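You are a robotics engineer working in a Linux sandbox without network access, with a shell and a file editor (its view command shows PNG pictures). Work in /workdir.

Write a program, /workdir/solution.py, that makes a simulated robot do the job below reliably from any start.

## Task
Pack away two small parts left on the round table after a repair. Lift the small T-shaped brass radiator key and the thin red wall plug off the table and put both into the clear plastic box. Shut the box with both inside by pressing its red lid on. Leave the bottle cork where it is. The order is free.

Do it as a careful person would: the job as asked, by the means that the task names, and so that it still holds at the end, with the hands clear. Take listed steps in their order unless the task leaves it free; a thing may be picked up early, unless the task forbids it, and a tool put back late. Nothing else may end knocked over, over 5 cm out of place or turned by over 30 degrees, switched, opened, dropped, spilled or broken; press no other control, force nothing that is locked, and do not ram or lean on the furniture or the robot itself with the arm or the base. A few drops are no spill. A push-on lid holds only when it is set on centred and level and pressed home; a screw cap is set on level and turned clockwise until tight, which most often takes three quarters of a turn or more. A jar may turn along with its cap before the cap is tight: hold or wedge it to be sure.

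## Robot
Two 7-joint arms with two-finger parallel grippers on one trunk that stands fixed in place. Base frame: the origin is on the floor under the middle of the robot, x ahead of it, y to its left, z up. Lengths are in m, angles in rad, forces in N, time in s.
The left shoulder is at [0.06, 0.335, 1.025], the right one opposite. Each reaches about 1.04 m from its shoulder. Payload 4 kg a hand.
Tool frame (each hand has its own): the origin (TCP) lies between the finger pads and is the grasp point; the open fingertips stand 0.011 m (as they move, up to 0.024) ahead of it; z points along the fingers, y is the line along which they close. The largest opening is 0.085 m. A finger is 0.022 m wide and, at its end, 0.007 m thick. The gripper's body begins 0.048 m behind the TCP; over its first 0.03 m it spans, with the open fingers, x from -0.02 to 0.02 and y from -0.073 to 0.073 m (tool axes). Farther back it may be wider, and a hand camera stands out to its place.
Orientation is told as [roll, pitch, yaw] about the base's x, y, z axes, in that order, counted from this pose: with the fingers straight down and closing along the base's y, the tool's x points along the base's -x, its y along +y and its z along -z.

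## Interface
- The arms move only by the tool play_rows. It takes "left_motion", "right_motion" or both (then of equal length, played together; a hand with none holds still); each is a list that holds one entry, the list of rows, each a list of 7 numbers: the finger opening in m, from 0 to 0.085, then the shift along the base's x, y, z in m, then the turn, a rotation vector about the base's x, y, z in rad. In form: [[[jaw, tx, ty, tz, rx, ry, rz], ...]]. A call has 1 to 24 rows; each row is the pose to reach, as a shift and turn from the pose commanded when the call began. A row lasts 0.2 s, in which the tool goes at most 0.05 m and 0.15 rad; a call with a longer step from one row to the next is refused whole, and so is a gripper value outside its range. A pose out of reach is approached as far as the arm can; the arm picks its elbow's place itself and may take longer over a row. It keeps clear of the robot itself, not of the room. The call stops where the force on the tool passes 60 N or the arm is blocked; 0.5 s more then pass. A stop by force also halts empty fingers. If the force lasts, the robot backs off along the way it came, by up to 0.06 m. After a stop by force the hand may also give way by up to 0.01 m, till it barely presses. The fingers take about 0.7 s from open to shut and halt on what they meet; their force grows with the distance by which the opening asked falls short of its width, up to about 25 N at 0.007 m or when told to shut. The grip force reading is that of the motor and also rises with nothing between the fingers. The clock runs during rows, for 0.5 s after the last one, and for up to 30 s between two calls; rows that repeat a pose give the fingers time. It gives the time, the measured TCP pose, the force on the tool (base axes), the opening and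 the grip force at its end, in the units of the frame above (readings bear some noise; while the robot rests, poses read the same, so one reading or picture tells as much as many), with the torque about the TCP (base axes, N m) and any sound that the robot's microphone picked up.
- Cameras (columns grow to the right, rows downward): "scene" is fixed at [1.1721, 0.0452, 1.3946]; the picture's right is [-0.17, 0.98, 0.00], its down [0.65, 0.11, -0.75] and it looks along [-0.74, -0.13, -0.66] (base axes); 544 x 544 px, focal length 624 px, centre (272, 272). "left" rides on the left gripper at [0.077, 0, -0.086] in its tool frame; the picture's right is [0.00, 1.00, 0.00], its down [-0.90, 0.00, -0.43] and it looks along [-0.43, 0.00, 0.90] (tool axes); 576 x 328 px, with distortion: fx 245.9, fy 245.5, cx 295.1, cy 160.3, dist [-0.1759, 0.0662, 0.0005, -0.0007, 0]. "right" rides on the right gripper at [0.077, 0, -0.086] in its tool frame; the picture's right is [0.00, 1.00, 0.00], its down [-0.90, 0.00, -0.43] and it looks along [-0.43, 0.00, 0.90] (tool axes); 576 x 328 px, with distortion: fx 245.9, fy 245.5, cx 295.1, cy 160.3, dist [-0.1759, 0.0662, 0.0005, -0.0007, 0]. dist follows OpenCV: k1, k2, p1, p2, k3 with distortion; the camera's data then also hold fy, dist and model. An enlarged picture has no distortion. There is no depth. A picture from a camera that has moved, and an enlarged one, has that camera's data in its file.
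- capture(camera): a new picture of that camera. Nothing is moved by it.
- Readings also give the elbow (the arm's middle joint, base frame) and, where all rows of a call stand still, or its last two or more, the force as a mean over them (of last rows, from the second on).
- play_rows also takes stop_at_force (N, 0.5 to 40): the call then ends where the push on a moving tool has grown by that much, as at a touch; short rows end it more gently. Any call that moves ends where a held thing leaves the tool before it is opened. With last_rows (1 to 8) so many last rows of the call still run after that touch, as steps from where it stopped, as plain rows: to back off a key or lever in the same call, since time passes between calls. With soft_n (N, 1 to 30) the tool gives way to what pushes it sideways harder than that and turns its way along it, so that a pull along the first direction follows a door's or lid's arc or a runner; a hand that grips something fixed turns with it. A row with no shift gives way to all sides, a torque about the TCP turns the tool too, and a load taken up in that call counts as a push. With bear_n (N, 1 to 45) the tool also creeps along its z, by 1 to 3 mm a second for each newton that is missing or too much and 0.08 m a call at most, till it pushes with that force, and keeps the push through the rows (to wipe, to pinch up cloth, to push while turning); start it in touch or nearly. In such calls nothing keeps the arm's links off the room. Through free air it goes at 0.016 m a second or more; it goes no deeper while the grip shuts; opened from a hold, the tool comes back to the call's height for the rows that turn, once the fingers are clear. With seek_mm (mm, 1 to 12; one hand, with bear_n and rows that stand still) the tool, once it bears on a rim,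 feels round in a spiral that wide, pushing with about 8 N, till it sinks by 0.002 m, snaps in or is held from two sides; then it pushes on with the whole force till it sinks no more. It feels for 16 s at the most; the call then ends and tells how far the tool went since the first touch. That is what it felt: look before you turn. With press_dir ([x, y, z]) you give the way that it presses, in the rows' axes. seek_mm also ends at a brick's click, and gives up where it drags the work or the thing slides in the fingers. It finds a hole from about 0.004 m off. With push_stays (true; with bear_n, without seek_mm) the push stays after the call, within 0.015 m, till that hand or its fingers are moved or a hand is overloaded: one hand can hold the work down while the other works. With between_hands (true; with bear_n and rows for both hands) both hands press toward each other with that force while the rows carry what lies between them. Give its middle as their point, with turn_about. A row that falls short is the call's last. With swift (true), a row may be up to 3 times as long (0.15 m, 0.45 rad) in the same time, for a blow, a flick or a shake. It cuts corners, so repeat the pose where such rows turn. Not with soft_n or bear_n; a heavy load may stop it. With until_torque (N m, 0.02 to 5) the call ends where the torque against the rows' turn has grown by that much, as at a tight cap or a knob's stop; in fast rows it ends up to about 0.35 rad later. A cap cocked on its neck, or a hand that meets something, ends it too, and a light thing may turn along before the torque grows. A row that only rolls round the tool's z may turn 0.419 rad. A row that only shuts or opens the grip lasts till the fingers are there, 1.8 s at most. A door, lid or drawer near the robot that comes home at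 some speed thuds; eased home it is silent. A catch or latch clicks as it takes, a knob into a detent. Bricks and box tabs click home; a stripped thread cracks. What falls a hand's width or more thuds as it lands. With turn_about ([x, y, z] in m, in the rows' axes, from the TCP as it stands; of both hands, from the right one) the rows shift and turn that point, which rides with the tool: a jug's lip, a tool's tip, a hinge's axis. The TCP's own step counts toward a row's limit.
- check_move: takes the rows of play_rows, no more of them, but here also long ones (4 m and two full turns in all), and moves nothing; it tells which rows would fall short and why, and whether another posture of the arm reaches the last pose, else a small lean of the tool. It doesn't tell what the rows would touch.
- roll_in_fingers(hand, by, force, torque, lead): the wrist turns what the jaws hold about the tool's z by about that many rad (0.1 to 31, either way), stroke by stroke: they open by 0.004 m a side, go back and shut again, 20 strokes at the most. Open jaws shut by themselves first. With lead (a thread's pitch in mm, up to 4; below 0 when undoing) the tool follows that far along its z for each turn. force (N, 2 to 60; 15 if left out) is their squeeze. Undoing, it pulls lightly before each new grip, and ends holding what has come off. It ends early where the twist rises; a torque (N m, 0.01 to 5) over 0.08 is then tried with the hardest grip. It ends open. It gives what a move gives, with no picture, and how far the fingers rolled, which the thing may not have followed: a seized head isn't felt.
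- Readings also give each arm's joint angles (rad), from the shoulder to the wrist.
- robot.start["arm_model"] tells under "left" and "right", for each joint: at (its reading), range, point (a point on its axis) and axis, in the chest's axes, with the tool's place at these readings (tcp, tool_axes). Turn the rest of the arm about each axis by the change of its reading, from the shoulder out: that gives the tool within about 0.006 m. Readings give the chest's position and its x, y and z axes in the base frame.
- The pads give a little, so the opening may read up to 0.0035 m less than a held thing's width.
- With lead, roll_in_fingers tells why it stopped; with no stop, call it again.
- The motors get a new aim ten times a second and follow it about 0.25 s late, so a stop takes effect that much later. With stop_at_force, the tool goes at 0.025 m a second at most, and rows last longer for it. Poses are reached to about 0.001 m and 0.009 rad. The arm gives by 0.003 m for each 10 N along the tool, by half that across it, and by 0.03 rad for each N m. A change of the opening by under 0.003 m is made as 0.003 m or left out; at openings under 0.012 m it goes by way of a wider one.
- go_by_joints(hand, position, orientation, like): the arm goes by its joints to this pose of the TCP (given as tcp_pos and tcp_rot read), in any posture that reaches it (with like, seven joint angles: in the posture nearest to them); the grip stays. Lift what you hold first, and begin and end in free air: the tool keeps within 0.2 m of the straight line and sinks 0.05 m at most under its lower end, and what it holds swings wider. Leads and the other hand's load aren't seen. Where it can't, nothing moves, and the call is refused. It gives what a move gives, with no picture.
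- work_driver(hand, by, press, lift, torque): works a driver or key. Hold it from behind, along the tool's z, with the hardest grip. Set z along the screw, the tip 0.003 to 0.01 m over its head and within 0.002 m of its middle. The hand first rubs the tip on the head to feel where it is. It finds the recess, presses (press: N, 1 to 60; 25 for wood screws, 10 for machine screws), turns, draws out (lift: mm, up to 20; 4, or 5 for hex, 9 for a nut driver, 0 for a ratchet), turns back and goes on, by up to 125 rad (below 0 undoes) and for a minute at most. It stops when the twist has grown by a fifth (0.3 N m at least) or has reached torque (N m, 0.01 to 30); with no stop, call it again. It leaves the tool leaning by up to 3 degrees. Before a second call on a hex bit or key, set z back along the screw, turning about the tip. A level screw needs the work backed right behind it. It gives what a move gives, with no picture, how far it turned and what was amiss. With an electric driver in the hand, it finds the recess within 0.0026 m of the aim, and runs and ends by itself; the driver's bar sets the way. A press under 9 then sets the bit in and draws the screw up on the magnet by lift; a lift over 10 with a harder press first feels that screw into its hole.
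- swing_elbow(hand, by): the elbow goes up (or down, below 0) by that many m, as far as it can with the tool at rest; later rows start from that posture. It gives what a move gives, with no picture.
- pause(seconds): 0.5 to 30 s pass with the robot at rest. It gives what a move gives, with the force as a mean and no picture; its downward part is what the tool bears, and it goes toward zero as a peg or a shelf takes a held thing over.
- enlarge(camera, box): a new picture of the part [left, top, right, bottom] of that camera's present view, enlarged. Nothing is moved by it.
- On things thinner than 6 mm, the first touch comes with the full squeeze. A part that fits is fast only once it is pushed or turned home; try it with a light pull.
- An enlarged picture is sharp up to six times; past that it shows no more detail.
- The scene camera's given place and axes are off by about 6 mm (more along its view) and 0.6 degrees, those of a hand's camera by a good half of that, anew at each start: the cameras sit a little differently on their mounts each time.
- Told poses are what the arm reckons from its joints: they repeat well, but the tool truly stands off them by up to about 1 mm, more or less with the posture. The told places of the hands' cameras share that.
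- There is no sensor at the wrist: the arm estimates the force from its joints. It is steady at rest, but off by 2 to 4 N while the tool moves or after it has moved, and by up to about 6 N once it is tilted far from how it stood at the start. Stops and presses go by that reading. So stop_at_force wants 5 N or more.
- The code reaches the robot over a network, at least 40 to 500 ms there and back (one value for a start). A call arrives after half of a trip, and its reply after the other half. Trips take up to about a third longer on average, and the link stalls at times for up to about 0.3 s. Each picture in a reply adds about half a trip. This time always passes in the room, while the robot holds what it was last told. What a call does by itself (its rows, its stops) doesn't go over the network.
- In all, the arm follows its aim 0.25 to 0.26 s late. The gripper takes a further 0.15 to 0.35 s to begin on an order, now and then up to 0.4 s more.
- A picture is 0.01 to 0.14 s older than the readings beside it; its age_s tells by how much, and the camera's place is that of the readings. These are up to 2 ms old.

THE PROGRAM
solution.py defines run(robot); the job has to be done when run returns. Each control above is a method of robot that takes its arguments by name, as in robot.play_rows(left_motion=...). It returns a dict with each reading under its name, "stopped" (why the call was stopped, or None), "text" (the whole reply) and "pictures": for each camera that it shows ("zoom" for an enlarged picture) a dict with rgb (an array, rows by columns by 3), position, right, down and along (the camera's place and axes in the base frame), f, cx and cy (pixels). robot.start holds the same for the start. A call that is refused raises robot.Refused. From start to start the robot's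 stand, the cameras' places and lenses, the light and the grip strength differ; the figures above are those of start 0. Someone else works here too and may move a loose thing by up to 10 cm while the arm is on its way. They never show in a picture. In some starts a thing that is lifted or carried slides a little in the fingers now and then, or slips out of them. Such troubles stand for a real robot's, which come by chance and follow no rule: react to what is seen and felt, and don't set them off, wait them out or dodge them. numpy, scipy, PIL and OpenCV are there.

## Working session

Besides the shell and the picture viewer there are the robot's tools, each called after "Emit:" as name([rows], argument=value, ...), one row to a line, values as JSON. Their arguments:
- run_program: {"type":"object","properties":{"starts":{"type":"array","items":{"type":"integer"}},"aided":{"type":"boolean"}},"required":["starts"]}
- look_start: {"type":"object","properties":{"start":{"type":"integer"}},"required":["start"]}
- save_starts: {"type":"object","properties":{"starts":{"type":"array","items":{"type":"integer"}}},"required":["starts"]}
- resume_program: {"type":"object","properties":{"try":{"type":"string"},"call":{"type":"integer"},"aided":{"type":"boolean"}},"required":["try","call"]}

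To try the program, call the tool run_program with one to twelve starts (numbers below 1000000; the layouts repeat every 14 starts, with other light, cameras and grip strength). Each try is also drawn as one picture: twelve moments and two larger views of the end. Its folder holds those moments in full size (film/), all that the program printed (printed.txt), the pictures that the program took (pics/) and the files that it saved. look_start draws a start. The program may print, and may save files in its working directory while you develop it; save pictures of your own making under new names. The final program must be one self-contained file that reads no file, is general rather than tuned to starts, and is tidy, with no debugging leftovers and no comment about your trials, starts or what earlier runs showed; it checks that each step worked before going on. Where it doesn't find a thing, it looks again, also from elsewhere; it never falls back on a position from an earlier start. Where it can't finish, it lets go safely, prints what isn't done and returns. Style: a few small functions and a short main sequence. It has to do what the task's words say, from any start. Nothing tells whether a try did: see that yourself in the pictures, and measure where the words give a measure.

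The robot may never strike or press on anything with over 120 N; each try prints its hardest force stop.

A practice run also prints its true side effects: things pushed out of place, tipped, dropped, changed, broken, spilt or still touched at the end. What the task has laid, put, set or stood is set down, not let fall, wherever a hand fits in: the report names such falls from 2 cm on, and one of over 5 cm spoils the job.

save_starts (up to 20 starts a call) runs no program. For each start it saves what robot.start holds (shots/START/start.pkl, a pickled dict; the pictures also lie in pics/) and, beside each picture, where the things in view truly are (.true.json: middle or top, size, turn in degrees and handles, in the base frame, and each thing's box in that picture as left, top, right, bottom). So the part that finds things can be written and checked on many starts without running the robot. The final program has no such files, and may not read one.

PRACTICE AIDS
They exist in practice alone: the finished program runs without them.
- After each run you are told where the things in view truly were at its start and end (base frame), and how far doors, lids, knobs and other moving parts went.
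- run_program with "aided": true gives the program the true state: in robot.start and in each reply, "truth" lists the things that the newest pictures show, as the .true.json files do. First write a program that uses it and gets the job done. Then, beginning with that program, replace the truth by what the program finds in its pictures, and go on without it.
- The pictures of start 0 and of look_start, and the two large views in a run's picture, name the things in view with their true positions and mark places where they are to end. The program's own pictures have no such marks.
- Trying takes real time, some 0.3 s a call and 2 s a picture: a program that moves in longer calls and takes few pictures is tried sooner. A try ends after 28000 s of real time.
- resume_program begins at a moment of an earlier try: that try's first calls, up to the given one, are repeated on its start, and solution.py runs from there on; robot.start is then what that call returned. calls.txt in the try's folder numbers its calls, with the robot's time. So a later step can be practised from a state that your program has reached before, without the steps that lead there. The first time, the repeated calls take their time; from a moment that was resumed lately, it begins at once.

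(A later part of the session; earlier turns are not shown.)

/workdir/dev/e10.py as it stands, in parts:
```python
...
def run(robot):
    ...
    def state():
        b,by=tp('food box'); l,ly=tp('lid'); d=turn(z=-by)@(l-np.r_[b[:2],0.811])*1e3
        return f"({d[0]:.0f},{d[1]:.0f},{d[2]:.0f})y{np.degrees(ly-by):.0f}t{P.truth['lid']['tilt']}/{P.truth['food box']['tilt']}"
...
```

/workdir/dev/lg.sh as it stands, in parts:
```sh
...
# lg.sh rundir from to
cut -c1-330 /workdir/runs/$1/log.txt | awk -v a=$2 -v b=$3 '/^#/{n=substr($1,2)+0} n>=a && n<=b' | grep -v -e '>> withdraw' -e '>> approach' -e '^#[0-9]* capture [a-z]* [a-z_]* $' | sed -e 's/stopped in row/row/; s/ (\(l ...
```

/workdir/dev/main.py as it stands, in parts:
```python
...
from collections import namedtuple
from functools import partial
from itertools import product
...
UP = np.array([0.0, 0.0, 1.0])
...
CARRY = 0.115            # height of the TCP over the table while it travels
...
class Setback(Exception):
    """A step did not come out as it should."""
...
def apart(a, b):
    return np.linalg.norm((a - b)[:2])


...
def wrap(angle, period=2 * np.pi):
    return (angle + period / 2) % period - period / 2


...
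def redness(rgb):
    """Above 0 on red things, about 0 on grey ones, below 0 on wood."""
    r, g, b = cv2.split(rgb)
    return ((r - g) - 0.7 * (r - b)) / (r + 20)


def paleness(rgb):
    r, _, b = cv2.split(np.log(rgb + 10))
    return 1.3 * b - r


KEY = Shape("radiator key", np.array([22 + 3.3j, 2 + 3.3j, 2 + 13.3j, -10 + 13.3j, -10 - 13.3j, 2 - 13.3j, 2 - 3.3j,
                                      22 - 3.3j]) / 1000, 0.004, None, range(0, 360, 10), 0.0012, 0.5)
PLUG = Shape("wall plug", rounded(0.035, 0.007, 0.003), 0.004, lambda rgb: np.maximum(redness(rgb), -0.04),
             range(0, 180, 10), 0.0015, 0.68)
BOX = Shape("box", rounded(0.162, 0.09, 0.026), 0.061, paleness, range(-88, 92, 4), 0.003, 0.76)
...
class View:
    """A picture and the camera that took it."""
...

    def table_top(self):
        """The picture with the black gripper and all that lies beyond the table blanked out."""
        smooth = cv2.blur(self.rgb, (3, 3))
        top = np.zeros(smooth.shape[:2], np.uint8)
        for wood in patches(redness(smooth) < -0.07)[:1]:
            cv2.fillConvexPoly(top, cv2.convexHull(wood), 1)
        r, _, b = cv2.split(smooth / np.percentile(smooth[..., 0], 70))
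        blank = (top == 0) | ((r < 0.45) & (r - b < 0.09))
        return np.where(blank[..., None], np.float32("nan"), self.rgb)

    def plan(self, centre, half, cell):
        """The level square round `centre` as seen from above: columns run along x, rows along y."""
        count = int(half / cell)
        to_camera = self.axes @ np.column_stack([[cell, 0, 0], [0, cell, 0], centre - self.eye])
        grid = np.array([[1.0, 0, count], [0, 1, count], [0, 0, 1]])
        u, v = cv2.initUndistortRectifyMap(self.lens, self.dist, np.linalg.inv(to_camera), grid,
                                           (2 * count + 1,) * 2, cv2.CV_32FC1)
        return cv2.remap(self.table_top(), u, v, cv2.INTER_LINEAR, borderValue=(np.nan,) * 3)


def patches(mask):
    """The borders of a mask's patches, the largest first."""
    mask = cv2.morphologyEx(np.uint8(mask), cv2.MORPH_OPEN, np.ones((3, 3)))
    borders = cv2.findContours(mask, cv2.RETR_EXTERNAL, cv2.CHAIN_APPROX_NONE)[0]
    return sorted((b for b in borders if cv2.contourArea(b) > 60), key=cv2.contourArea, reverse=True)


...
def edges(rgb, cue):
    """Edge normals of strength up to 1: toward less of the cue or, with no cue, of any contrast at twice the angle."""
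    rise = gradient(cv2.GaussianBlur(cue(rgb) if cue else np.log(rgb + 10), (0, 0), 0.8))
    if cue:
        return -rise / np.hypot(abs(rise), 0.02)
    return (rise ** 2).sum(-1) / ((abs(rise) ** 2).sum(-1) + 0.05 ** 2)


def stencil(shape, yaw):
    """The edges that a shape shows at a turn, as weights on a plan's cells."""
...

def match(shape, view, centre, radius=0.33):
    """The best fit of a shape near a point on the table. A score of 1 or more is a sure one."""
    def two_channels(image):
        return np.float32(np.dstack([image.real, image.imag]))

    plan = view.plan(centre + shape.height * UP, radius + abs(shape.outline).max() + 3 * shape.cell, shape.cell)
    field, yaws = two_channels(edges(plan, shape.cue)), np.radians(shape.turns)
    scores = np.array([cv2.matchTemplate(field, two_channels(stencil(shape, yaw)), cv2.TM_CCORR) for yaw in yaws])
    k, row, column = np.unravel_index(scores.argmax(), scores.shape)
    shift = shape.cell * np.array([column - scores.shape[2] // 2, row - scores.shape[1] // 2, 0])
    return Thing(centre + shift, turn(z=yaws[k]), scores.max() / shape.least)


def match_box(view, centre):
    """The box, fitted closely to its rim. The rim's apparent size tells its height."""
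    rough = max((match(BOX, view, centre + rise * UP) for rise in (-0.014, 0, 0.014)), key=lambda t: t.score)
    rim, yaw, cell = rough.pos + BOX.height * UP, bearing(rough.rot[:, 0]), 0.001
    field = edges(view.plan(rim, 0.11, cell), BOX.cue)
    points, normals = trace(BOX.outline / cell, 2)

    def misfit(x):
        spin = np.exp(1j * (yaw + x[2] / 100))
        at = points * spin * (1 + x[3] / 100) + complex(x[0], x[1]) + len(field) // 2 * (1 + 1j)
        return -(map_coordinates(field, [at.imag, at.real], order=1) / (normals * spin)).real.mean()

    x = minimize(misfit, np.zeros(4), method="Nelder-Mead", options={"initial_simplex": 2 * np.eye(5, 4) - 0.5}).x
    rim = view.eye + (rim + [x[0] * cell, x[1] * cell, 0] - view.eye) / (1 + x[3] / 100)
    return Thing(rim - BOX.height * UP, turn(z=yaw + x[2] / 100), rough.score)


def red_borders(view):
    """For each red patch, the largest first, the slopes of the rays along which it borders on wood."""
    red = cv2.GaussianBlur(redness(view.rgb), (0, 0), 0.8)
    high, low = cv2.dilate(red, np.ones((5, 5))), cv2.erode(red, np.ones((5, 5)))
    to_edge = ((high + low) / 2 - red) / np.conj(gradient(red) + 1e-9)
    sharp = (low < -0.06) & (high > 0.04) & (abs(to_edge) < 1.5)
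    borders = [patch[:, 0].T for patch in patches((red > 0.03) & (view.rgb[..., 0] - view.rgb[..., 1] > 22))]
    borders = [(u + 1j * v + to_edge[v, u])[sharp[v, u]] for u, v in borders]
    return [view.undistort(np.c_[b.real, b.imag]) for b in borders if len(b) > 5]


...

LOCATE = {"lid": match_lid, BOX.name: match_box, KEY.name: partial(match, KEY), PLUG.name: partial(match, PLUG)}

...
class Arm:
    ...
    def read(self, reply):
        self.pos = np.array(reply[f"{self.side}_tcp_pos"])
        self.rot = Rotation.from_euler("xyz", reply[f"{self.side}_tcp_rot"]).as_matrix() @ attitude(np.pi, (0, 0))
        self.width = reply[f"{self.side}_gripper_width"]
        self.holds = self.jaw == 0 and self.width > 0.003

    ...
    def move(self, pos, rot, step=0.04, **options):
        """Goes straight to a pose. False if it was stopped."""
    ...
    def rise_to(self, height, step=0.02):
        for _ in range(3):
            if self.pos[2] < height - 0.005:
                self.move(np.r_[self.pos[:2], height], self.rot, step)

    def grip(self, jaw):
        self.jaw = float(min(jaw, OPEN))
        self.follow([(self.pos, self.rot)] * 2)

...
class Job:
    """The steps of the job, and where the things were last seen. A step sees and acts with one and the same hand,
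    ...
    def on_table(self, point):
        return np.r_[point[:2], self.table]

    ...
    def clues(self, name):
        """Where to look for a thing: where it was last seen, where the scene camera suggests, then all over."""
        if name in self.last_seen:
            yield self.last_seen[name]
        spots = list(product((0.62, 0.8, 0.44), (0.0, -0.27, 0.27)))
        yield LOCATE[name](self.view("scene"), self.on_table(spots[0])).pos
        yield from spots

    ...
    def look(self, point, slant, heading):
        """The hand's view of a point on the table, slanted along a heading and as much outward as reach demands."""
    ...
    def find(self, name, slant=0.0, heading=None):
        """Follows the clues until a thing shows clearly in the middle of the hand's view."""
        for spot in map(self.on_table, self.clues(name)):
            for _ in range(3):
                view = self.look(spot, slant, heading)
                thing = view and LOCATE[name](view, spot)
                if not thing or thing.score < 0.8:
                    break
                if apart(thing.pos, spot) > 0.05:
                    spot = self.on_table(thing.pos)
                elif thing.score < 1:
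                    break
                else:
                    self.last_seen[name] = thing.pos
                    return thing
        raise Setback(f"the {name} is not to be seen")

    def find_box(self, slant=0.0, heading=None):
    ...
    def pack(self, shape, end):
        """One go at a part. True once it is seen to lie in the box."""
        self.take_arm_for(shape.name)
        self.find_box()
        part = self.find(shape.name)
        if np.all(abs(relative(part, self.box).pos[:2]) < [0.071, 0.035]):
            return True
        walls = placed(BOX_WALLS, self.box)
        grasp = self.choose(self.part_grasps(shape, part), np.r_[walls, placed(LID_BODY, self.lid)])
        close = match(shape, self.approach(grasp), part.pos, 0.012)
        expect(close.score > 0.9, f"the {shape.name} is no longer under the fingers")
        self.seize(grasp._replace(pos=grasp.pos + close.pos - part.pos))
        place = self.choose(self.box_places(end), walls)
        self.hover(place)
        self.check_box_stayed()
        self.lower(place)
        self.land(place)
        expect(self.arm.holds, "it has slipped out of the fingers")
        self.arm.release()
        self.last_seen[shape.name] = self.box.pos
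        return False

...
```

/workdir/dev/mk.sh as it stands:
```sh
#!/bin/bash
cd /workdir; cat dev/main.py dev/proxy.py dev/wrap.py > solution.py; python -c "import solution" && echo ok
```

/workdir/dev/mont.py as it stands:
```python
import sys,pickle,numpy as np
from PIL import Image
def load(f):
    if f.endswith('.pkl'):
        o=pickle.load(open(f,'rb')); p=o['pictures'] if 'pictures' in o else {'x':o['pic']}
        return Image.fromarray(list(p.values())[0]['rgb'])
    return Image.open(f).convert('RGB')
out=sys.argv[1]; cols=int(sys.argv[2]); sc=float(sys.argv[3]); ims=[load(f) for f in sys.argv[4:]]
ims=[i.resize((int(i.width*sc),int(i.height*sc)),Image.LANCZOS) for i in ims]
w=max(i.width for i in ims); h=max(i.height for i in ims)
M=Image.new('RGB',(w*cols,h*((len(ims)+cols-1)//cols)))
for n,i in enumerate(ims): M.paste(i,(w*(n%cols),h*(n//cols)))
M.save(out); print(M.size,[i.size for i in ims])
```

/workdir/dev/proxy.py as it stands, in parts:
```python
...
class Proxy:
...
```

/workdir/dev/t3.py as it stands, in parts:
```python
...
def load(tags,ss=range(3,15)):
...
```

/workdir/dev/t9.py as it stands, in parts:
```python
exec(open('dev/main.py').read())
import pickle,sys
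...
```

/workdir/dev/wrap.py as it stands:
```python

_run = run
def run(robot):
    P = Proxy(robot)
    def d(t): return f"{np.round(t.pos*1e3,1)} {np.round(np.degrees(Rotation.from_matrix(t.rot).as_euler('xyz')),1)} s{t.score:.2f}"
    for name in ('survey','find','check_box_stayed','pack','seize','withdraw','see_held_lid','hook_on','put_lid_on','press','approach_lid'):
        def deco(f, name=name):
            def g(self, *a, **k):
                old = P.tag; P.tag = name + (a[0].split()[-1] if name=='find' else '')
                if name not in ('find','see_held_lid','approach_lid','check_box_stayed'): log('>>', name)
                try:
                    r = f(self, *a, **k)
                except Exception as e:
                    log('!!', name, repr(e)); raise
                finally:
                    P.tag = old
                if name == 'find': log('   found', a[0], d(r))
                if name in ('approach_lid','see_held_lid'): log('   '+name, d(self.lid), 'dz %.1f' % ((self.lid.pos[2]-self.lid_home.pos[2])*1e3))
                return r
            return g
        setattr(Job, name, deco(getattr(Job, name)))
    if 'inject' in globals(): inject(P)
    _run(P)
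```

View /tmp/a.png

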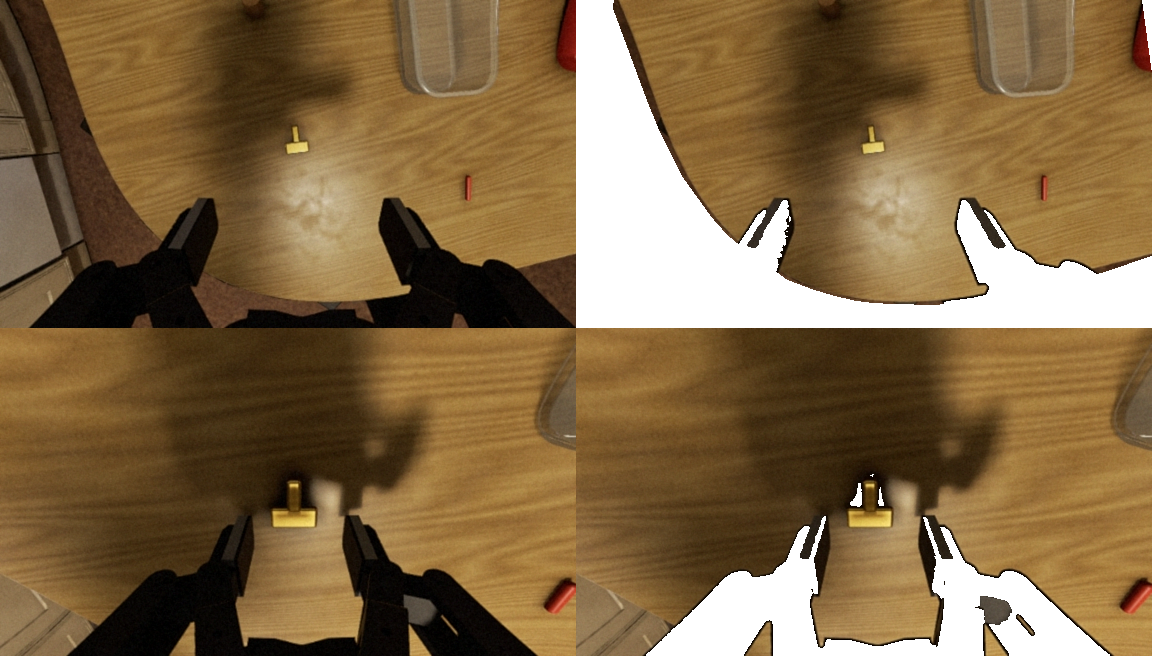

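```bash
cd /workdir && python - <<'EOF'
s=open('dev/main.py').read()
old=s[s.index('    def table_top(self):'):s.index('    def plan(self')]
new='''    def table_top(self):
        """This view with all that lies beyond the wood blanked out, and the black gripper that reaches into it."""
        smooth = cv2.blur(self.rgb, (3, 3))
        keep = np.zeros(smooth.shape[:2], np.uint8)
        for wood in patches(redness(smooth) < -0.07)[:1]:
            cv2.fillConvexPoly(keep, cv2.convexHull(wood), 1)
        r, _, b = cv2.split(smooth / np.percentile(smooth[..., 0], 70))
        black = [patch for patch in patches((r < 0.45) & (r - b < 0.09)) if cv2.contourArea(patch) > 1000]
        view = copy(self)
        view.rgb = np.where(cv2.fillPoly(keep, black, 0)[..., None], self.rgb, np.float32("nan"))
        return view

'''
s=s.replace(old,new).replace('cv2.remap(self.table_top(), u','cv2.remap(self.rgb, u')
s=s.replace('from functools import partial','from copy import copy\nfrom functools import partial')
s=s.replace('def match(shape, view, centre, radius=0.33):','def match(shape, view, centre, radius):')
s=s.replace('''def match_box(view, centre):''','''def search(shape, view, centre):
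    return match(shape, view.table_top(), centre, 0.33)


def match_box(view, centre):''')
s=s.replace('max((match(BOX, view, centre + rise * UP)','max((search(BOX, view, centre + rise * UP)')
s=s.replace('partial(match, KEY), PLUG.name: partial(match, PLUG)','partial(search, KEY), PLUG.name: partial(search, PLUG)')
open('dev/main.py','w').write(s)
EOF
cat > dev/t10.py <<'EOF'
exec(open('dev/main.py').read())
import pickle,glob,sys,re
cv2.setNumThreads(1)
from multiprocessing import Pool
def two(image): return np.float32(np.dstack([image.real, image.imag]))
def smap(shape,view,centre,radius):
    plan = view.plan(centre + shape.height * UP, radius + abs(shape.outline).max() + 3 * shape.cell, shape.cell)
    field=two(edges(plan, shape.cue))
    sc=np.max([cv2.matchTemplate(field, two(stencil(shape, yaw)), cv2.TM_CCORR) for yaw in np.radians(shape.turns)],0)/shape.least
    n=sc.shape[0]; g=(np.arange(n)-n//2)*shape.cell
    return sc,centre[0]+g[None,:]+0*g[:,None],centre[1]+g[:,None]+0*g[None,:]
def work(f):
    o=pickle.load(open(f,'rb')); v=View(o['pic']); T=o['truth']; out=[]
    # table height as this camera sees it
    log=open(f.rsplit('/',1)[0]+'/log.txt').read(); n=int(re.search(r'/p(\d+)_',f).group(1))
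    zs=re.findall(r'found box \[ *\S+ +\S+ +([\d.]+)',log[:log.index(f'#{n} ')]); z=float(zs[-1])/1e3 if zs else 0.75
    close=o['tag']=='pack'
    sight=v.axes[2]; c=v.eye+sight*(z-v.eye[2])/sight[2]
    for shape in (KEY,PLUG):
        t=np.array(T[shape.name]['centre'])
        if close:
            if apart(t,np.array(o['now'][o['cam']+'_tcp_pos']))<0.02:
                m=match(shape,v,np.r_[t[:2]-[0.004,0],z],0.014); out.append((f,shape.name,'close',m.score,0,None))
            continue
        sc,X,Y=smap(shape,v.table_top(),c,0.33); d=np.hypot(X-t[0],Y-t[1])
        far=np.where(d>0.035,sc,0); i=np.unravel_index(far.argmax(),sc.shape)
        centred=apart(t,v.eye)<0.07
        inbox=apart(t,np.array(T['food box']['centre']))<0.08
        out.append((f,shape.name,('box' if inbox else 'top') if centred else 'off',sc[d<0.016].max() if (d<0.016).any() else 0,far.max(),(round(X[i],3),round(Y[i],3))))
    return out
fs=[f for r in sys.argv[1:] for f in sorted(glob.glob(f'runs/{r}_start*/p*.pkl')) if re.search(r'(left|right)_(findkey|findplug|pack)\.pkl',f)]
with Pool(2) as p: R=[x for r in p.map(work,fs) for x in r]
pickle.dump(R,open('/tmp/R.pkl','wb'))
for name in (KEY.name,PLUG.name):
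    for kind in ('close','top','box'):
        r=sorted([x for x in R if x[1]==name and x[2]==kind],key=lambda x:x[3])
        print(name,kind,len(r),'median %.2f'%np.median([x[3] for x in r]),[(x[0][5:].replace('_start','/')[:12],round(float(x[3]),2)) for x in r[:4]])
    r=sorted([x for x in R if x[1]==name],key=lambda x:-x[4])
    print(name,'false',[(x[0][5:].replace('_start','/')[:12],round(float(x[4]),2),tuple(map(float,x[5]))) for x in r[:6]])
EOF
time python dev/t10.py 015
```

```text
radiator key close 21 median 1.51 [('015/0/p023_l', 0.1), ('015/7/p034_l', 1.39), ('015/1/p025_l', 1.4), ('015/4/p025_l', 1.45)]
radiator key top 26 median 1.50 [('015/0/p020_l', 0.56), ('015/7/p031_l', 1.35), ('015/8/p029_l', 1.42), ('015/9/p020_l', 1.43)]
radiator key box 24 median 1.22 [('015/8/p051_l', 1.04), ('015/5/p051_l', 1.09), ('015/5/p094_l', 1.12), ('015/10/p067_', 1.16)]
radiator key false [('015/7/p078_l', 0.85, (0.748, 0.022)), ('015/10/p067_', 0.84, (0.737, 0.117)), ('015/7/p058_l', 0.84, (0.753, 0.234)), ('015/4/p020_l', 0.82, (0.678, 0.501)), ('015/10/p047_', 0.82, (0.751, 0.246)), ('015/11/p143_', 0.81, (0.791, 0.07))]
wall plug close 14 median 1.34 [('015/5/p077_l', 1.32), ('015/6/p051_r', 1.32), ('015/7/p061_l', 1.33), ('015/5/p062_r', 1.33)]
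wall plug top 15 median 1.29 [('015/5/p059_r', 1.24), ('015/5/p074_l', 1.24), ('015/8/p058_l', 1.26), ('015/10/p047_', 1.27)]
wall plug box 14 median 1.29 [('015/5/p094_l', 1.25), ('015/8/p078_l', 1.27), ('015/6/p068_r', 1.27), ('015/0/p070_r', 1.27)]
wall plug false [('015/10/p067_', 1.05, (0.659, -0.125)), ('015/5/p051_l', 1.05, (0.718, -0.075)), ('015/8/p051_l', 1.04, (0.716, -0.076)), ('015/5/p094_l', 1.04, (0.717, -0.076)), ('015/11/p143_', 1.04, (0.713, -0.081)), ('015/7/p078_l', 1.03, (0.667, -0.134))]
real	0m48.926s
user	1m31.844s
sys	0m2.538s
```

```bash
cd /workdir && python - <<'EOF'
s=open('dev/main.py').read()
old=s[s.index('    def table_top(self):'):s.index('    def plan(self')]
new='''    def table_top(self):
        """This view with all that lies beyond the wood blanked out, and the black gripper and the red lid, too."""
        smooth = cv2.blur(self.rgb, (3, 3))
        keep = np.zeros(smooth.shape[:2], np.uint8)
        for wood in patches(redness(smooth) < -0.07, 60)[:1]:
            cv2.fillConvexPoly(keep, cv2.convexHull(wood), 1)
        r, _, b = cv2.split(smooth / np.percentile(smooth[..., 0], 70))
        for mask in ((r < 0.45) & (r - b < 0.09), is_red(smooth)):
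            cv2.fillPoly(keep, patches(mask, 1000), 0)
        view = copy(self)
        view.rgb = np.where(keep[..., None], self.rgb, np.float32("nan"))
        return view

'''
s=s.replace(old,new)
s=s.replace('''def paleness(rgb):''','''def is_red(rgb):
    return (redness(rgb) > 0.03) & (rgb[..., 0] - rgb[..., 1] > 22)


def paleness(rgb):''')
s=s.replace('def patches(mask):','def patches(mask, least_area):').replace('cv2.contourArea(b) > 60)','cv2.contourArea(b) > least_area)')
s=s.replace('patches((red > 0.03) & (view.rgb[..., 0] - view.rgb[..., 1] > 22))]','patches(is_red(cv2.blur(view.rgb, (3, 3))), 60)]')
s=s.replace('range(0, 360, 10), 0.0012, 0.5)','range(0, 360, 10), 0.0012, 0.47)')
old=s[s.index('        for spot in map(self.on_table, self.clues(name)):'):s.index('        raise Setback(f"the {name} is not to be seen")')]
new='''        for spot in map(self.on_table, self.clues(name)):
            doubts = 0
            for _ in range(4):
                view = self.look(spot, slant + 0.15 * doubts, heading)
                thing = view and LOCATE[name](view, spot)
                if not thing or thing.score < 0.85:
                    break
                if apart(thing.pos, spot) > 0.05:
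                    spot = self.on_table(thing.pos)
                elif thing.score < 1:
                    doubts += 1
                else:
                    self.last_seen[name] = thing.pos
                    return thing
'''
s=s.replace(old,new)
open('dev/main.py','w').write(s)
s=open('dev/t10.py').read().replace("z=float(zs[-1])/1e3 if zs else 0.75","z=float(zs[-1])/1e3 if zs else 0.75; z=z*100 if z<0.1 else z")
open('dev/t10.py','w').write(s)
s=open('dev/wrap.py').read().replace("    P = Proxy(robot)","    P = Proxy(robot); np.set_printoptions(suppress=True)")
open('dev/wrap.py','w').write(s)
EOF
python dev/t10.py 015; for s in 0 1 2 3 4 5 6 7 8 9 10; do grep -h -e 'found lid' -e see_held -e approach_lid runs/015_start$s/log.txt | tail -8 | sed -e 's/  */ /g; s/\[ /[/g' | awk '{printf "%s", $0}' | sed -e 's/ found lid \[[^ ]* [^ ]* / T /g; s/ approach_lid \[[^]]*\]/ A/g; s/ see_held_lid \[[^]]*\]/ H/g' ; echo; done
```

```text
radiator key close 21 median 1.61 [('015/7/p034_l', 1.48), ('015/1/p025_l', 1.49), ('015/4/p025_l', 1.54), ('015/8/p034_l', 1.54)]
radiator key top 26 median 1.59 [('015/0/p020_l', 1.37), ('015/7/p031_l', 1.44), ('015/8/p029_l', 1.52), ('015/9/p020_l', 1.52)]
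radiator key box 24 median 1.30 [('015/8/p051_l', 1.1), ('015/5/p051_l', 1.16), ('015/5/p094_l', 1.2), ('015/10/p067_', 1.23)]
radiator key false [('015/7/p078_l', 0.91, (0.748, 0.022)), ('015/10/p067_', 0.9, (0.737, 0.117)), ('015/7/p058_l', 0.89, (0.753, 0.234)), ('015/4/p020_l', 0.88, (0.678, 0.501)), ('015/10/p047_', 0.87, (0.751, 0.246)), ('015/11/p143_', 0.87, (0.791, 0.07))]
wall plug close 14 median 1.34 [('015/5/p077_l', 1.32), ('015/6/p051_r', 1.32), ('015/7/p061_l', 1.33), ('015/5/p062_r', 1.33)]
wall plug top 15 median 1.29 [('015/5/p059_r', 1.24), ('015/5/p074_l', 1.24), ('015/8/p058_l', 1.26), ('015/10/p047_', 1.27)]
wall plug box 14 median 1.29 [('015/5/p094_l', 1.25), ('015/8/p078_l', 1.27), ('015/6/p068_r', 1.27), ('015/0/p070_r', 1.27)]
wall plug false [('015/3/p083_r', 0.67, (0.699, -0.184)), ('015/0/p070_r', 0.66, (0.699, -0.191)), ('015/4/p020_l', 0.59, (0.418, 0.173)), ('015/9/p020_l', 0.55, (0.676, -0.025)), ('015/6/p041_r', 0.48, (0.57, 0.046)), ('015/4/p069_l', 0.47, (0.457, 0.22))]
#87 capture right see_held_lid  H [-0.5 -0.2 -0. ] s1.34 dz 81.0#94 capture right see_held_lid  H [-0.6 -0.5 -0.1] s1.52 dz 47.4 T 805.5] [-1.1 -0.6 0.2] s2.62#104 capture right approach_lid  A [-0.3 -0.6 0.4] s1.92 dz 45.6 T 804.4] [-0.7 -1. 0.2] s2.68
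#87 capture right see_held_lid lid[0.703,0.047,0.845]y1t1 H [-0.5 -0.1 0.3] s1.82 dz 82.2#94 capture right see_held_lid  H [-1. -0.3 0.2] s1.79 dz 47.7 T 808.5] [-0.6 -0.4 0.5] s2.59#104 capture right approach_lid  A [1.4 -0.1 0.5] s1.85 dz 47.0 T 807.3] [-0.6 -0.4 0.5] s2.59
#85 capture right see_held_lid lid[0.751,0.096,0.844]y0t1 H [-0.6 -0.2 -0. ] s1.80 dz 80.5#92 capture right see_held_lid  H [-0.3 -0.6 -0. ] s1.76 dz 47.2 T 797.6] [-0.4 -0.2 0.6] s2.58#102 capture right approach_lid  A [1.3 -0.3 0.4] s1.78 dz 46.2 T 796.4] [-0.4 0.1 0.7] s2.56
#99 capture right see_held_lid lid[0.749,-0.003,0.844]y0t1 H [-0.4 -0.3 -0.3] s1.86 dz 80.8#106 capture right see_held_lid  H [-0.2 -0.2 -0.6] s1.84 dz 47.7 T 814.5] [-0.1 -0.1 0.1] s2.66#116 capture right approach_lid  A [0.5 -0.1 0.1] s2.10 dz 46.4 T 813.6] [0.1 -0.2 0.1] s2.68
#86 capture right see_held_lid lid[0.7,0.048,0.843]y0t1 H [-0.5 -0.4 -0.3] s1.90 dz 81.0#93 capture right see_held_lid  H [-0.6 -0. -0.2] s1.92 dz 47.8 T 813.3] [-1. 0.1 0.6] s2.63#103 capture right approach_lid  A [1.3 0.3 0.6] s2.19 dz 48.3 T 812.3] [-1. 0.1 0.6] s2.63
#112 capture right see_held_lid lid[0.751,0.098,0.845]y0t2 H [0.2 -0. -0.2] s1.68 dz 81.8#119 capture right see_held_lid key[0.753,0.102,0.758]y-89t0 H [-0.4 -0.4 -0.7] s1.62 dz 47.6 T 806.5] [-1.3 -0.1 -0. ] s2.51#129 capture right approach_lid  A [1.1 0.4 0.1] s1.63 dz 47.2 T 805.3] [-1.1 -0.2 0. ] s2.50
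#85 capture right see_held_lid  H [-0.7 -0.4 -0.3] s1.74 dz 81.0#92 capture right see_held_lid key[0.767,-0.004,0.758]y-91t1 H [-0.3 -0.3 -0.8] s1.84 dz 47.9 T 804.8] [-0.1 0.3 0.4] s2.60#102 capture right approach_lid  A [2.4 -0.2 0.2] s2.07 dz 46.7 T 803.5] [-0.3 0.1 0.3] s2.63
#96 capture right see_held_lid lid[0.702,0.047,0.844]y0t2 H [-0.2 -0.3 0. ] s2.01 dz 80.8#103 capture right see_held_lid box[0.694,0.056,0.781]y0t0 H [-1. -0.4 0.3] s1.98 dz 47.9 T 808.5] [-0.8 -0.5 0.5] s2.62#113 capture right approach_lid  A [1.1 -0.1 0.6] s2.15 dz 48.3 T 807.2] [-0.9 -0.5 0.6] s2.60
#109 capture right see_held_lid lid[0.751,0.097,0.843]y0t1 H [-0.6 -0.1 0.1] s1.83 dz 80.5#116 capture right see_held_lid  H [-0.1 -0.5 -0.4] s1.87 dz 48.0 T 809.4] [-0.3 -0.1 0.4] s2.44#126 capture right approach_lid  A [1. 0.7 0.4] s1.85 dz 46.2 T 808.2] [-0.2 0.3 0.8] s2.50
#102 capture right see_held_lid lid[0.751,-0.002,0.844]y0t1 H [-0.4 -0.3 -0.2] s1.96 dz 80.8#109 capture right see_held_lid box[0.744,0.009,0.78]y0t0 H [-0.8 -0.2 -0. ] s1.95 dz 47.4 T 815.3] [0. -0.3 0.6] s2.68#119 capture right approach_lid  A [1. 0.1 0.6] s2.16 dz 47.0 T 814.3] [-0.2 -0.2 0.6] s2.69
#84 capture right see_held_lid lid[0.701,0.047,0.844]y0t1 H [-0.3 -0.1 -0.1] s1.85 dz 80.7#91 capture right see_held_lid  H [-0.5 -0.7 -0.2] s1.85 dz 47.7 T 815.7] [-0.8 -0.8 0.4] s2.59#101 capture right approach_lid  A [1.4 -0.3 0.6] s2.07 dz 46.8 T 814.5] [-0.8 -0.7 0.4] s2.60
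```

```bash
cd /workdir && sed -i 's/expect(close.score > 0.9,/expect(close.score > 1,/' dev/main.py && cp dev/main.py solution.py && python -c "import solution" && wc -l solution.py
```

```text
691 solution.py
```

Emit:
run_program(starts=[20,21,22,23,24,25,26,27,28,29,30,31])

```text
start 20: the program ran to its end; ended at 186 s after 112 calls; force stops 0; side effects: none; picture: runs/016_start20/film.png
truly, at the start (base frame, m): radiator key middle [0.64, 0.168, 0.754], turned 0.0 degrees; food box middle [0.75, -0.002, 0.78], turned 0.0 degrees; wall plug middle [0.55, -0.052, 0.753], turned 0.0 degrees; cork middle [0.8, 0.198, 0.764], turned 0.0 degrees
truly, at the end (base frame, m): radiator key middle [0.768, -0.003, 0.758], turned -88.0 degrees; food box middle [0.748, 0.003, 0.78], turned 0.0 degrees; wall plug middle [0.799, -0.003, 0.757], turned 86.0 degrees
Both parts are in the box and its lid is on.

start 21: the program ran to its end; ended at 200 s after 122 calls; force stops 0; side effects: none; picture: runs/016_start21/film.png
truly, at the start (base frame, m): radiator key middle [0.59, 0.218, 0.754], turned 0.0 degrees; food box middle [0.7, 0.048, 0.78], turned 0.0 degrees; wall plug middle [0.5, -0.002, 0.753], turned 0.0 degrees
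truly, at the end (base frame, m): radiator key middle [0.702, 0.042, 0.758], turned -89.0 degrees; food box middle [0.701, 0.048, 0.78], turned 0.0 degrees; wall plug middle [0.731, 0.048, 0.757], turned -93.0 degrees; cork middle [0.75, 0.248, 0.764], turned 0.0 degrees; lid middle [0.701, 0.048, 0.809], turned 0.0 degrees
Trying again: the radiator key is no longer under the fingers.
Both parts are in the box and its lid is on.

start 22: the program ran to its end; ended at 201 s after 126 calls; force stops 0; side effects: none; picture: runs/016_start22/film.png
truly, at the start (base frame, m): radiator key middle [0.64, 0.268, 0.754], turned 0.0 degrees; food box middle [0.75, 0.098, 0.78], turned 0.0 degrees; wall plug middle [0.55, 0.048, 0.753], turned 0.0 degrees
truly, at the end (base frame, m): radiator key middle [0.753, 0.088, 0.758], turned -88.0 degrees; food box middle [0.747, 0.1, 0.78], turned 1.0 degrees; wall plug middle [0.784, 0.097, 0.757], turned -91.0 degrees; lid middle [0.747, 0.1, 0.809], turned 1.0 degrees; cork middle [0.8, 0.298, 0.764], turned 0.0 degrees
Trying again: it has slipped out of the fingers.
Both parts are in the box and its lid is on.

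start 23: the program ran to its end; ended at 243 s after 130 calls; force stops 0; side effects: none; picture: runs/016_start23/film.png
truly, at the start (base frame, m): radiator key middle [0.64, 0.168, 0.754], turned 0.0 degrees; food box middle [0.75, -0.002, 0.78], turned 0.0 degrees; wall plug middle [0.55, -0.052, 0.753], turned 0.0 degrees
truly, at the end (base frame, m): radiator key middle [0.769, -0.008, 0.758], turned -89.0 degrees; food box middle [0.749, 0.003, 0.78], turned 0.0 degrees; wall plug middle [0.802, 0.004, 0.757], turned 94.0 degrees
Trying again: the fingers are empty.
Both parts are in the box and its lid is on.

start 24: the program ran to its end; ended at 183 s after 117 calls; force stops 0; side effects: none; picture: runs/016_start24/film.png
truly, at the start (base frame, m): radiator key middle [0.59, 0.218, 0.754], turned 0.0 degrees; food box middle [0.7, 0.048, 0.78], turned 0.0 degrees; wall plug middle [0.5, -0.002, 0.753], turned 0.0 degrees; lid middle [0.719, -0.17, 0.763], turned 0.0 degrees
truly, at the end (base frame, m): radiator key middle [0.711, 0.063, 0.759], turned -4.0 degrees; food box middle [0.7, 0.045, 0.78], turned 0.0 degrees; wall plug middle [0.725, 0.039, 0.757], turned -93.0 degrees; cork middle [0.75, 0.248, 0.764], turned 0.0 degrees; lid middle [0.7, 0.045, 0.809], turned 0.0 degrees
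Trying again: the radiator key is no longer under the fingers.
Trying again: it has slipped out of the fingers.
Both parts are in the box and its lid is on.

start 25: the program ran to its end; ended at 198 s after 121 calls; force stops 0; side effects: none; picture: runs/016_start25/film.png
truly, at the start (base frame, m): radiator key middle [0.64, 0.268, 0.754], turned 0.0 degrees; food box middle [0.75, 0.098, 0.78], turned 0.0 degrees; wall plug middle [0.55, 0.048, 0.753], turned 0.0 degrees
truly, at the end (base frame, m): radiator key middle [0.757, 0.089, 0.758], turned -89.0 degrees; food box middle [0.75, 0.096, 0.78], turned 0.0 degrees; wall plug middle [0.79, 0.093, 0.757], turned -91.0 degrees; cork middle [0.8, 0.298, 0.764], turned 0.0 degrees; lid middle [0.75, 0.096, 0.809], turned 0.0 degrees
Trying again: the wall plug is no longer under the fingers.
Both parts are in the box and its lid is on.

start 26: the program ran to its end; ended at 184 s after 120 calls; force stops 0; side effects: none; picture: runs/016_start26/film.png
truly, at the start (base frame, m): radiator key middle [0.59, 0.218, 0.754], turned 0.0 degrees; food box middle [0.7, 0.048, 0.78], turned 0.0 degrees; wall plug middle [0.5, -0.002, 0.753], turned 0.0 degrees; lid middle [0.719, -0.17, 0.763], turned 0.0 degrees; cork middle [0.75, 0.248, 0.764], turned 0.0 degrees
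truly, at the end (base frame, m): radiator key middle [0.692, 0.034, 0.758], turned -89.0 degrees; food box middle [0.699, 0.05, 0.78], turned 0.0 degrees; wall plug middle [0.721, 0.037, 0.757], turned -90.0 degrees; cork middle [0.75, 0.248, 0.764], turned 0.0 degrees; lid middle [0.699, 0.05, 0.809], turned 0.0 degrees
Trying again: the wall plug is no longer under the fingers.
Both parts are in the box and its lid is on.

start 27: the program ran to its end; ended at 175 s after 110 calls; force stops 0; side effects: none; picture: runs/016_start27/film.png
truly, at the start (base frame, m): radiator key middle [0.64, 0.268, 0.754], turned 0.0 degrees; food box middle [0.75, 0.098, 0.78], turned 0.0 degrees; wall plug middle [0.55, 0.048, 0.753], turned 0.0 degrees
truly, at the end (base frame, m): radiator key middle [0.754, 0.085, 0.758], turned -88.0 degrees; food box middle [0.748, 0.099, 0.78], turned 0.0 degrees; wall plug middle [0.786, 0.093, 0.757], turned -90.0 degrees; lid middle [0.748, 0.099, 0.809], turned 1.0 degrees; cork middle [0.8, 0.298, 0.764], turned 0.0 degrees
Both parts are in the box and its lid is on.

start 28: the program ran to its end; ended at 180 s after 114 calls; force stops 0; side effects: none; picture: runs/016_start28/film.png
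truly, at the start (base frame, m): radiator key middle [0.64, 0.168, 0.754], turned 0.0 degrees; food box middle [0.75, -0.002, 0.78], turned 0.0 degrees; wall plug middle [0.55, -0.052, 0.753], turned 0.0 degrees
truly, at the end (base frame, m): radiator key middle [0.773, -0.011, 0.758], turned -91.0 degrees; food box middle [0.746, 0.001, 0.78], turned 0.0 degrees; wall plug middle [0.797, -0.002, 0.757], turned 86.0 degrees; cork middle [0.8, 0.198, 0.764], turned 0.0 degrees
Both parts are in the box and its lid is on.

start 29: the program ran to its end; ended at 204 s after 121 calls; force stops 0; side effects: none; picture: runs/016_start29/film.png
truly, at the start (base frame, m): radiator key middle [0.59, 0.218, 0.754], turned 0.0 degrees; food box middle [0.7, 0.048, 0.78], turned 0.0 degrees; wall plug middle [0.5, -0.002, 0.753], turned 0.0 degrees; lid middle [0.719, -0.17, 0.763], turned 0.0 degrees; cork middle [0.75, 0.248, 0.764], turned 0.0 degrees
truly, at the end (base frame, m): radiator key middle [0.703, 0.047, 0.758], turned -90.0 degrees; food box middle [0.698, 0.052, 0.78], turned 0.0 degrees; wall plug middle [0.74, 0.054, 0.757], turned -92.0 degrees; cork middle [0.75, 0.248, 0.764], turned 0.0 degrees; lid middle [0.698, 0.052, 0.809], turned 0.0 degrees
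Trying again: the radiator key is no longer under the fingers.
Both parts are in the box and its lid is on.

start 30: the program ran to its end; ended at 195 s after 111 calls; force stops 0; side effects: none; picture: runs/016_start30/film.png
truly, at the start (base frame, m): radiator key middle [0.64, 0.268, 0.754], turned 0.0 degrees; food box middle [0.75, 0.098, 0.78], turned 0.0 degrees; wall plug middle [0.55, 0.048, 0.753], turned 0.0 degrees
truly, at the end (base frame, m): radiator key middle [0.757, 0.09, 0.758], turned -89.0 degrees; food box middle [0.749, 0.1, 0.78], turned -1.0 degrees; wall plug middle [0.788, 0.096, 0.757], turned -90.0 degrees; lid middle [0.749, 0.1, 0.809], turned -1.0 degrees; cork middle [0.8, 0.298, 0.764], turned 0.0 degrees
Both parts are in the box and its lid is on.

start 31: the program ran to its end; ended at 198 s after 125 calls; force stops 0; side effects: none; picture: runs/016_start31/film.png
truly, at the start (base frame, m): radiator key middle [0.64, 0.168, 0.754], turned 0.0 degrees; food box middle [0.75, -0.002, 0.78], turned 0.0 degrees; wall plug middle [0.55, -0.052, 0.753], turned 0.0 degrees
truly, at the end (base frame, m): radiator key middle [0.77, -0.001, 0.758], turned -94.0 degrees; food box middle [0.747, 0.001, 0.78], turned 0.0 degrees; wall plug middle [0.795, 0.009, 0.757], turned 82.0 degrees
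Trying again: the radiator key is no longer under the fingers.
Both parts are in the box and its lid is on.
```

```bash
cd /workdir && cp solution.py dev/good_v2.py; head -3 runs/016_start24/calls.txt | cut -c1-300; for s in 20 21 22 23 24 25 26 27 28 29 30 31; do echo -n "$s: "; grep -o -i -e 'snap' -e 'thud' runs/016_start$s/calls.txt | tr '\n' ' '; echo; done; python dev/mont.py /tmp/a.png 4 0.55 $(for s in 20 21 22 23 24 25 26 27 28 29 30 31; do ls runs/016_start$s/film/11*; done)
```

```text
1 5.4 s play_rows
2 7.4 s play_rows
3 12.8 s play_rows
20: 
21: 
22: 
23: 
24: 
25: 
26: 
27: 
28: 
29: 
30: 
31: 
(1408, 660) [(352, 220), (352, 220), (352, 220), (352, 220), (352, 220), (352, 220), (352, 220), (352, 220), (352, 220), (352, 220), (352, 220), (352, 220)]
```

View /tmp/a.png

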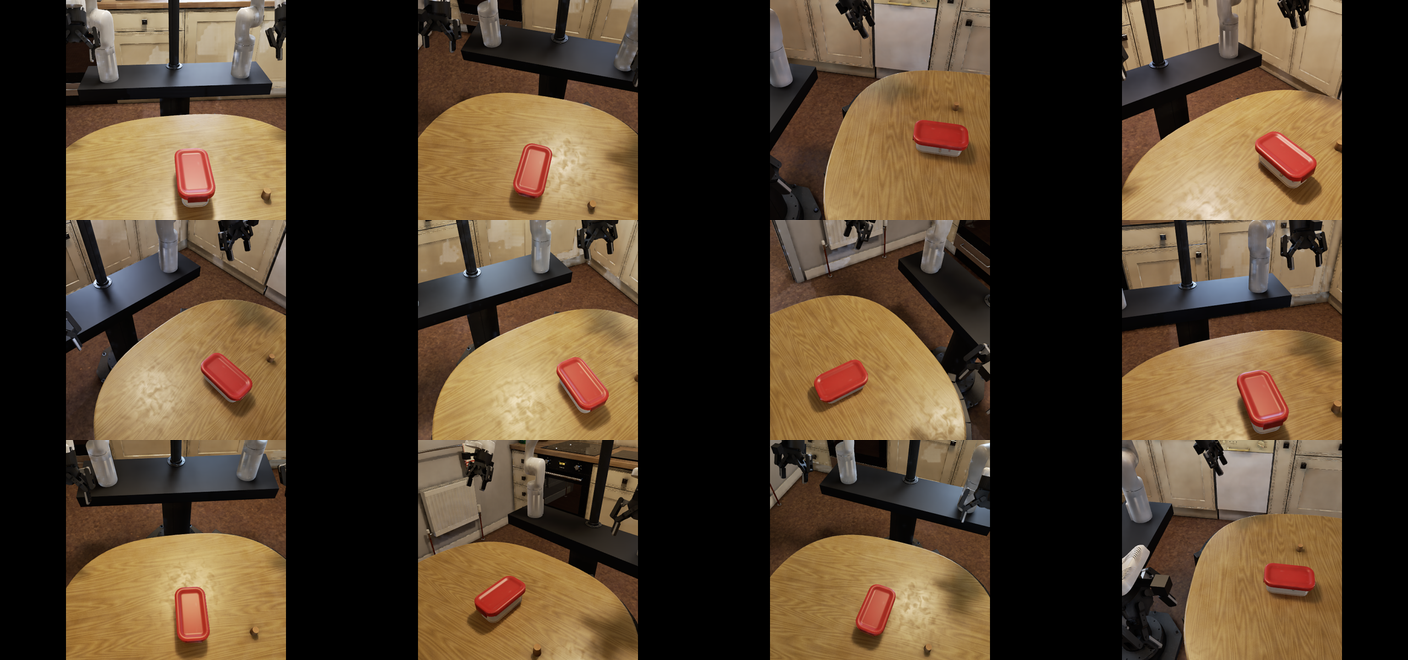

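View /workdir/runs/016_start24/film.png

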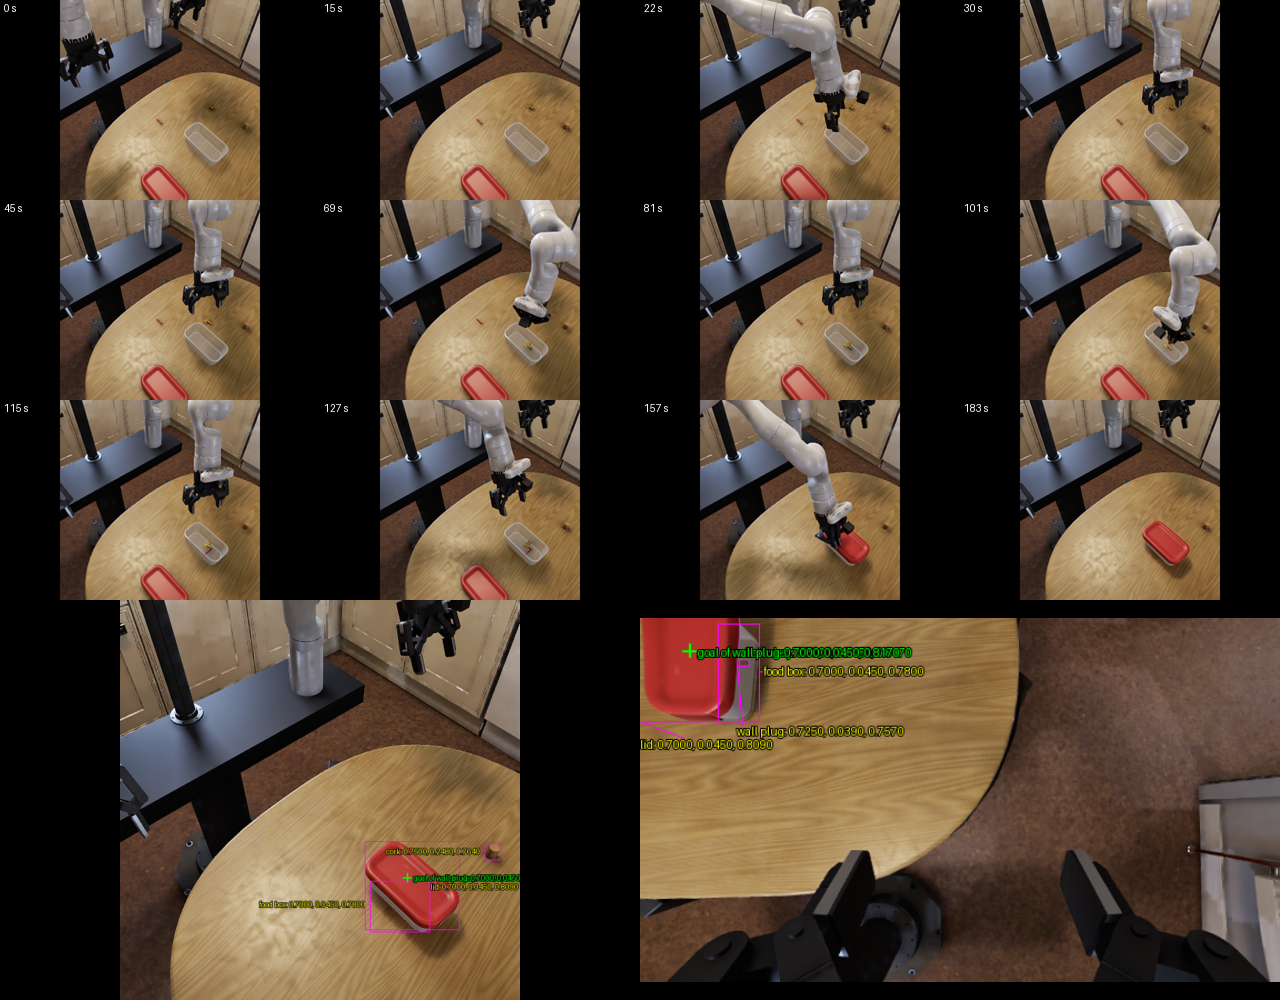

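```bash
cd /workdir && cat > dev/inj_lid.py <<'EOF'

def inject(P):
    rng=np.random.default_rng(int(P.start['left_tcp_pos'][0]*1e4)*7+int(P.start['right_tcp_pos'][0]*1e4)+SEED)
    Job.pack=lambda self,shape,end: True
    hover=Job.hover; left=[1]
    def h(self,grasp):
        a=self.arm
        if a.holds and left[0]:
            left[0]-=1; f=rng.uniform(0.4,0.95)
            goal=np.r_[grasp.pos[:2],max(self.table+CARRY,grasp.pos[2]+0.033)]
            a.move(a.pos+f*(goal-a.pos),a.rot,step=0.03)
            a.grip(0.0145 if rng.random()<0.5 else 0.03); a.grip(0.03); a.rise_to(a.pos[2]+0.04); a.grip(0)
            T=P.truth; print(f'slip at {f:.2f}: lid',T['lid']['centre'],T['lid']['yaw'],T['lid']['tilt'],'box',T['food box']['centre'],T['food box']['tilt'])
            raise Setback('injected')
        return hover(self,grasp)
    Job.hover=h
SEED=0
EOF
cat dev/main.py dev/proxy.py dev/inj_lid.py dev/wrap.py > solution.py; python -c "import solution"
```

```text
(no output)
```

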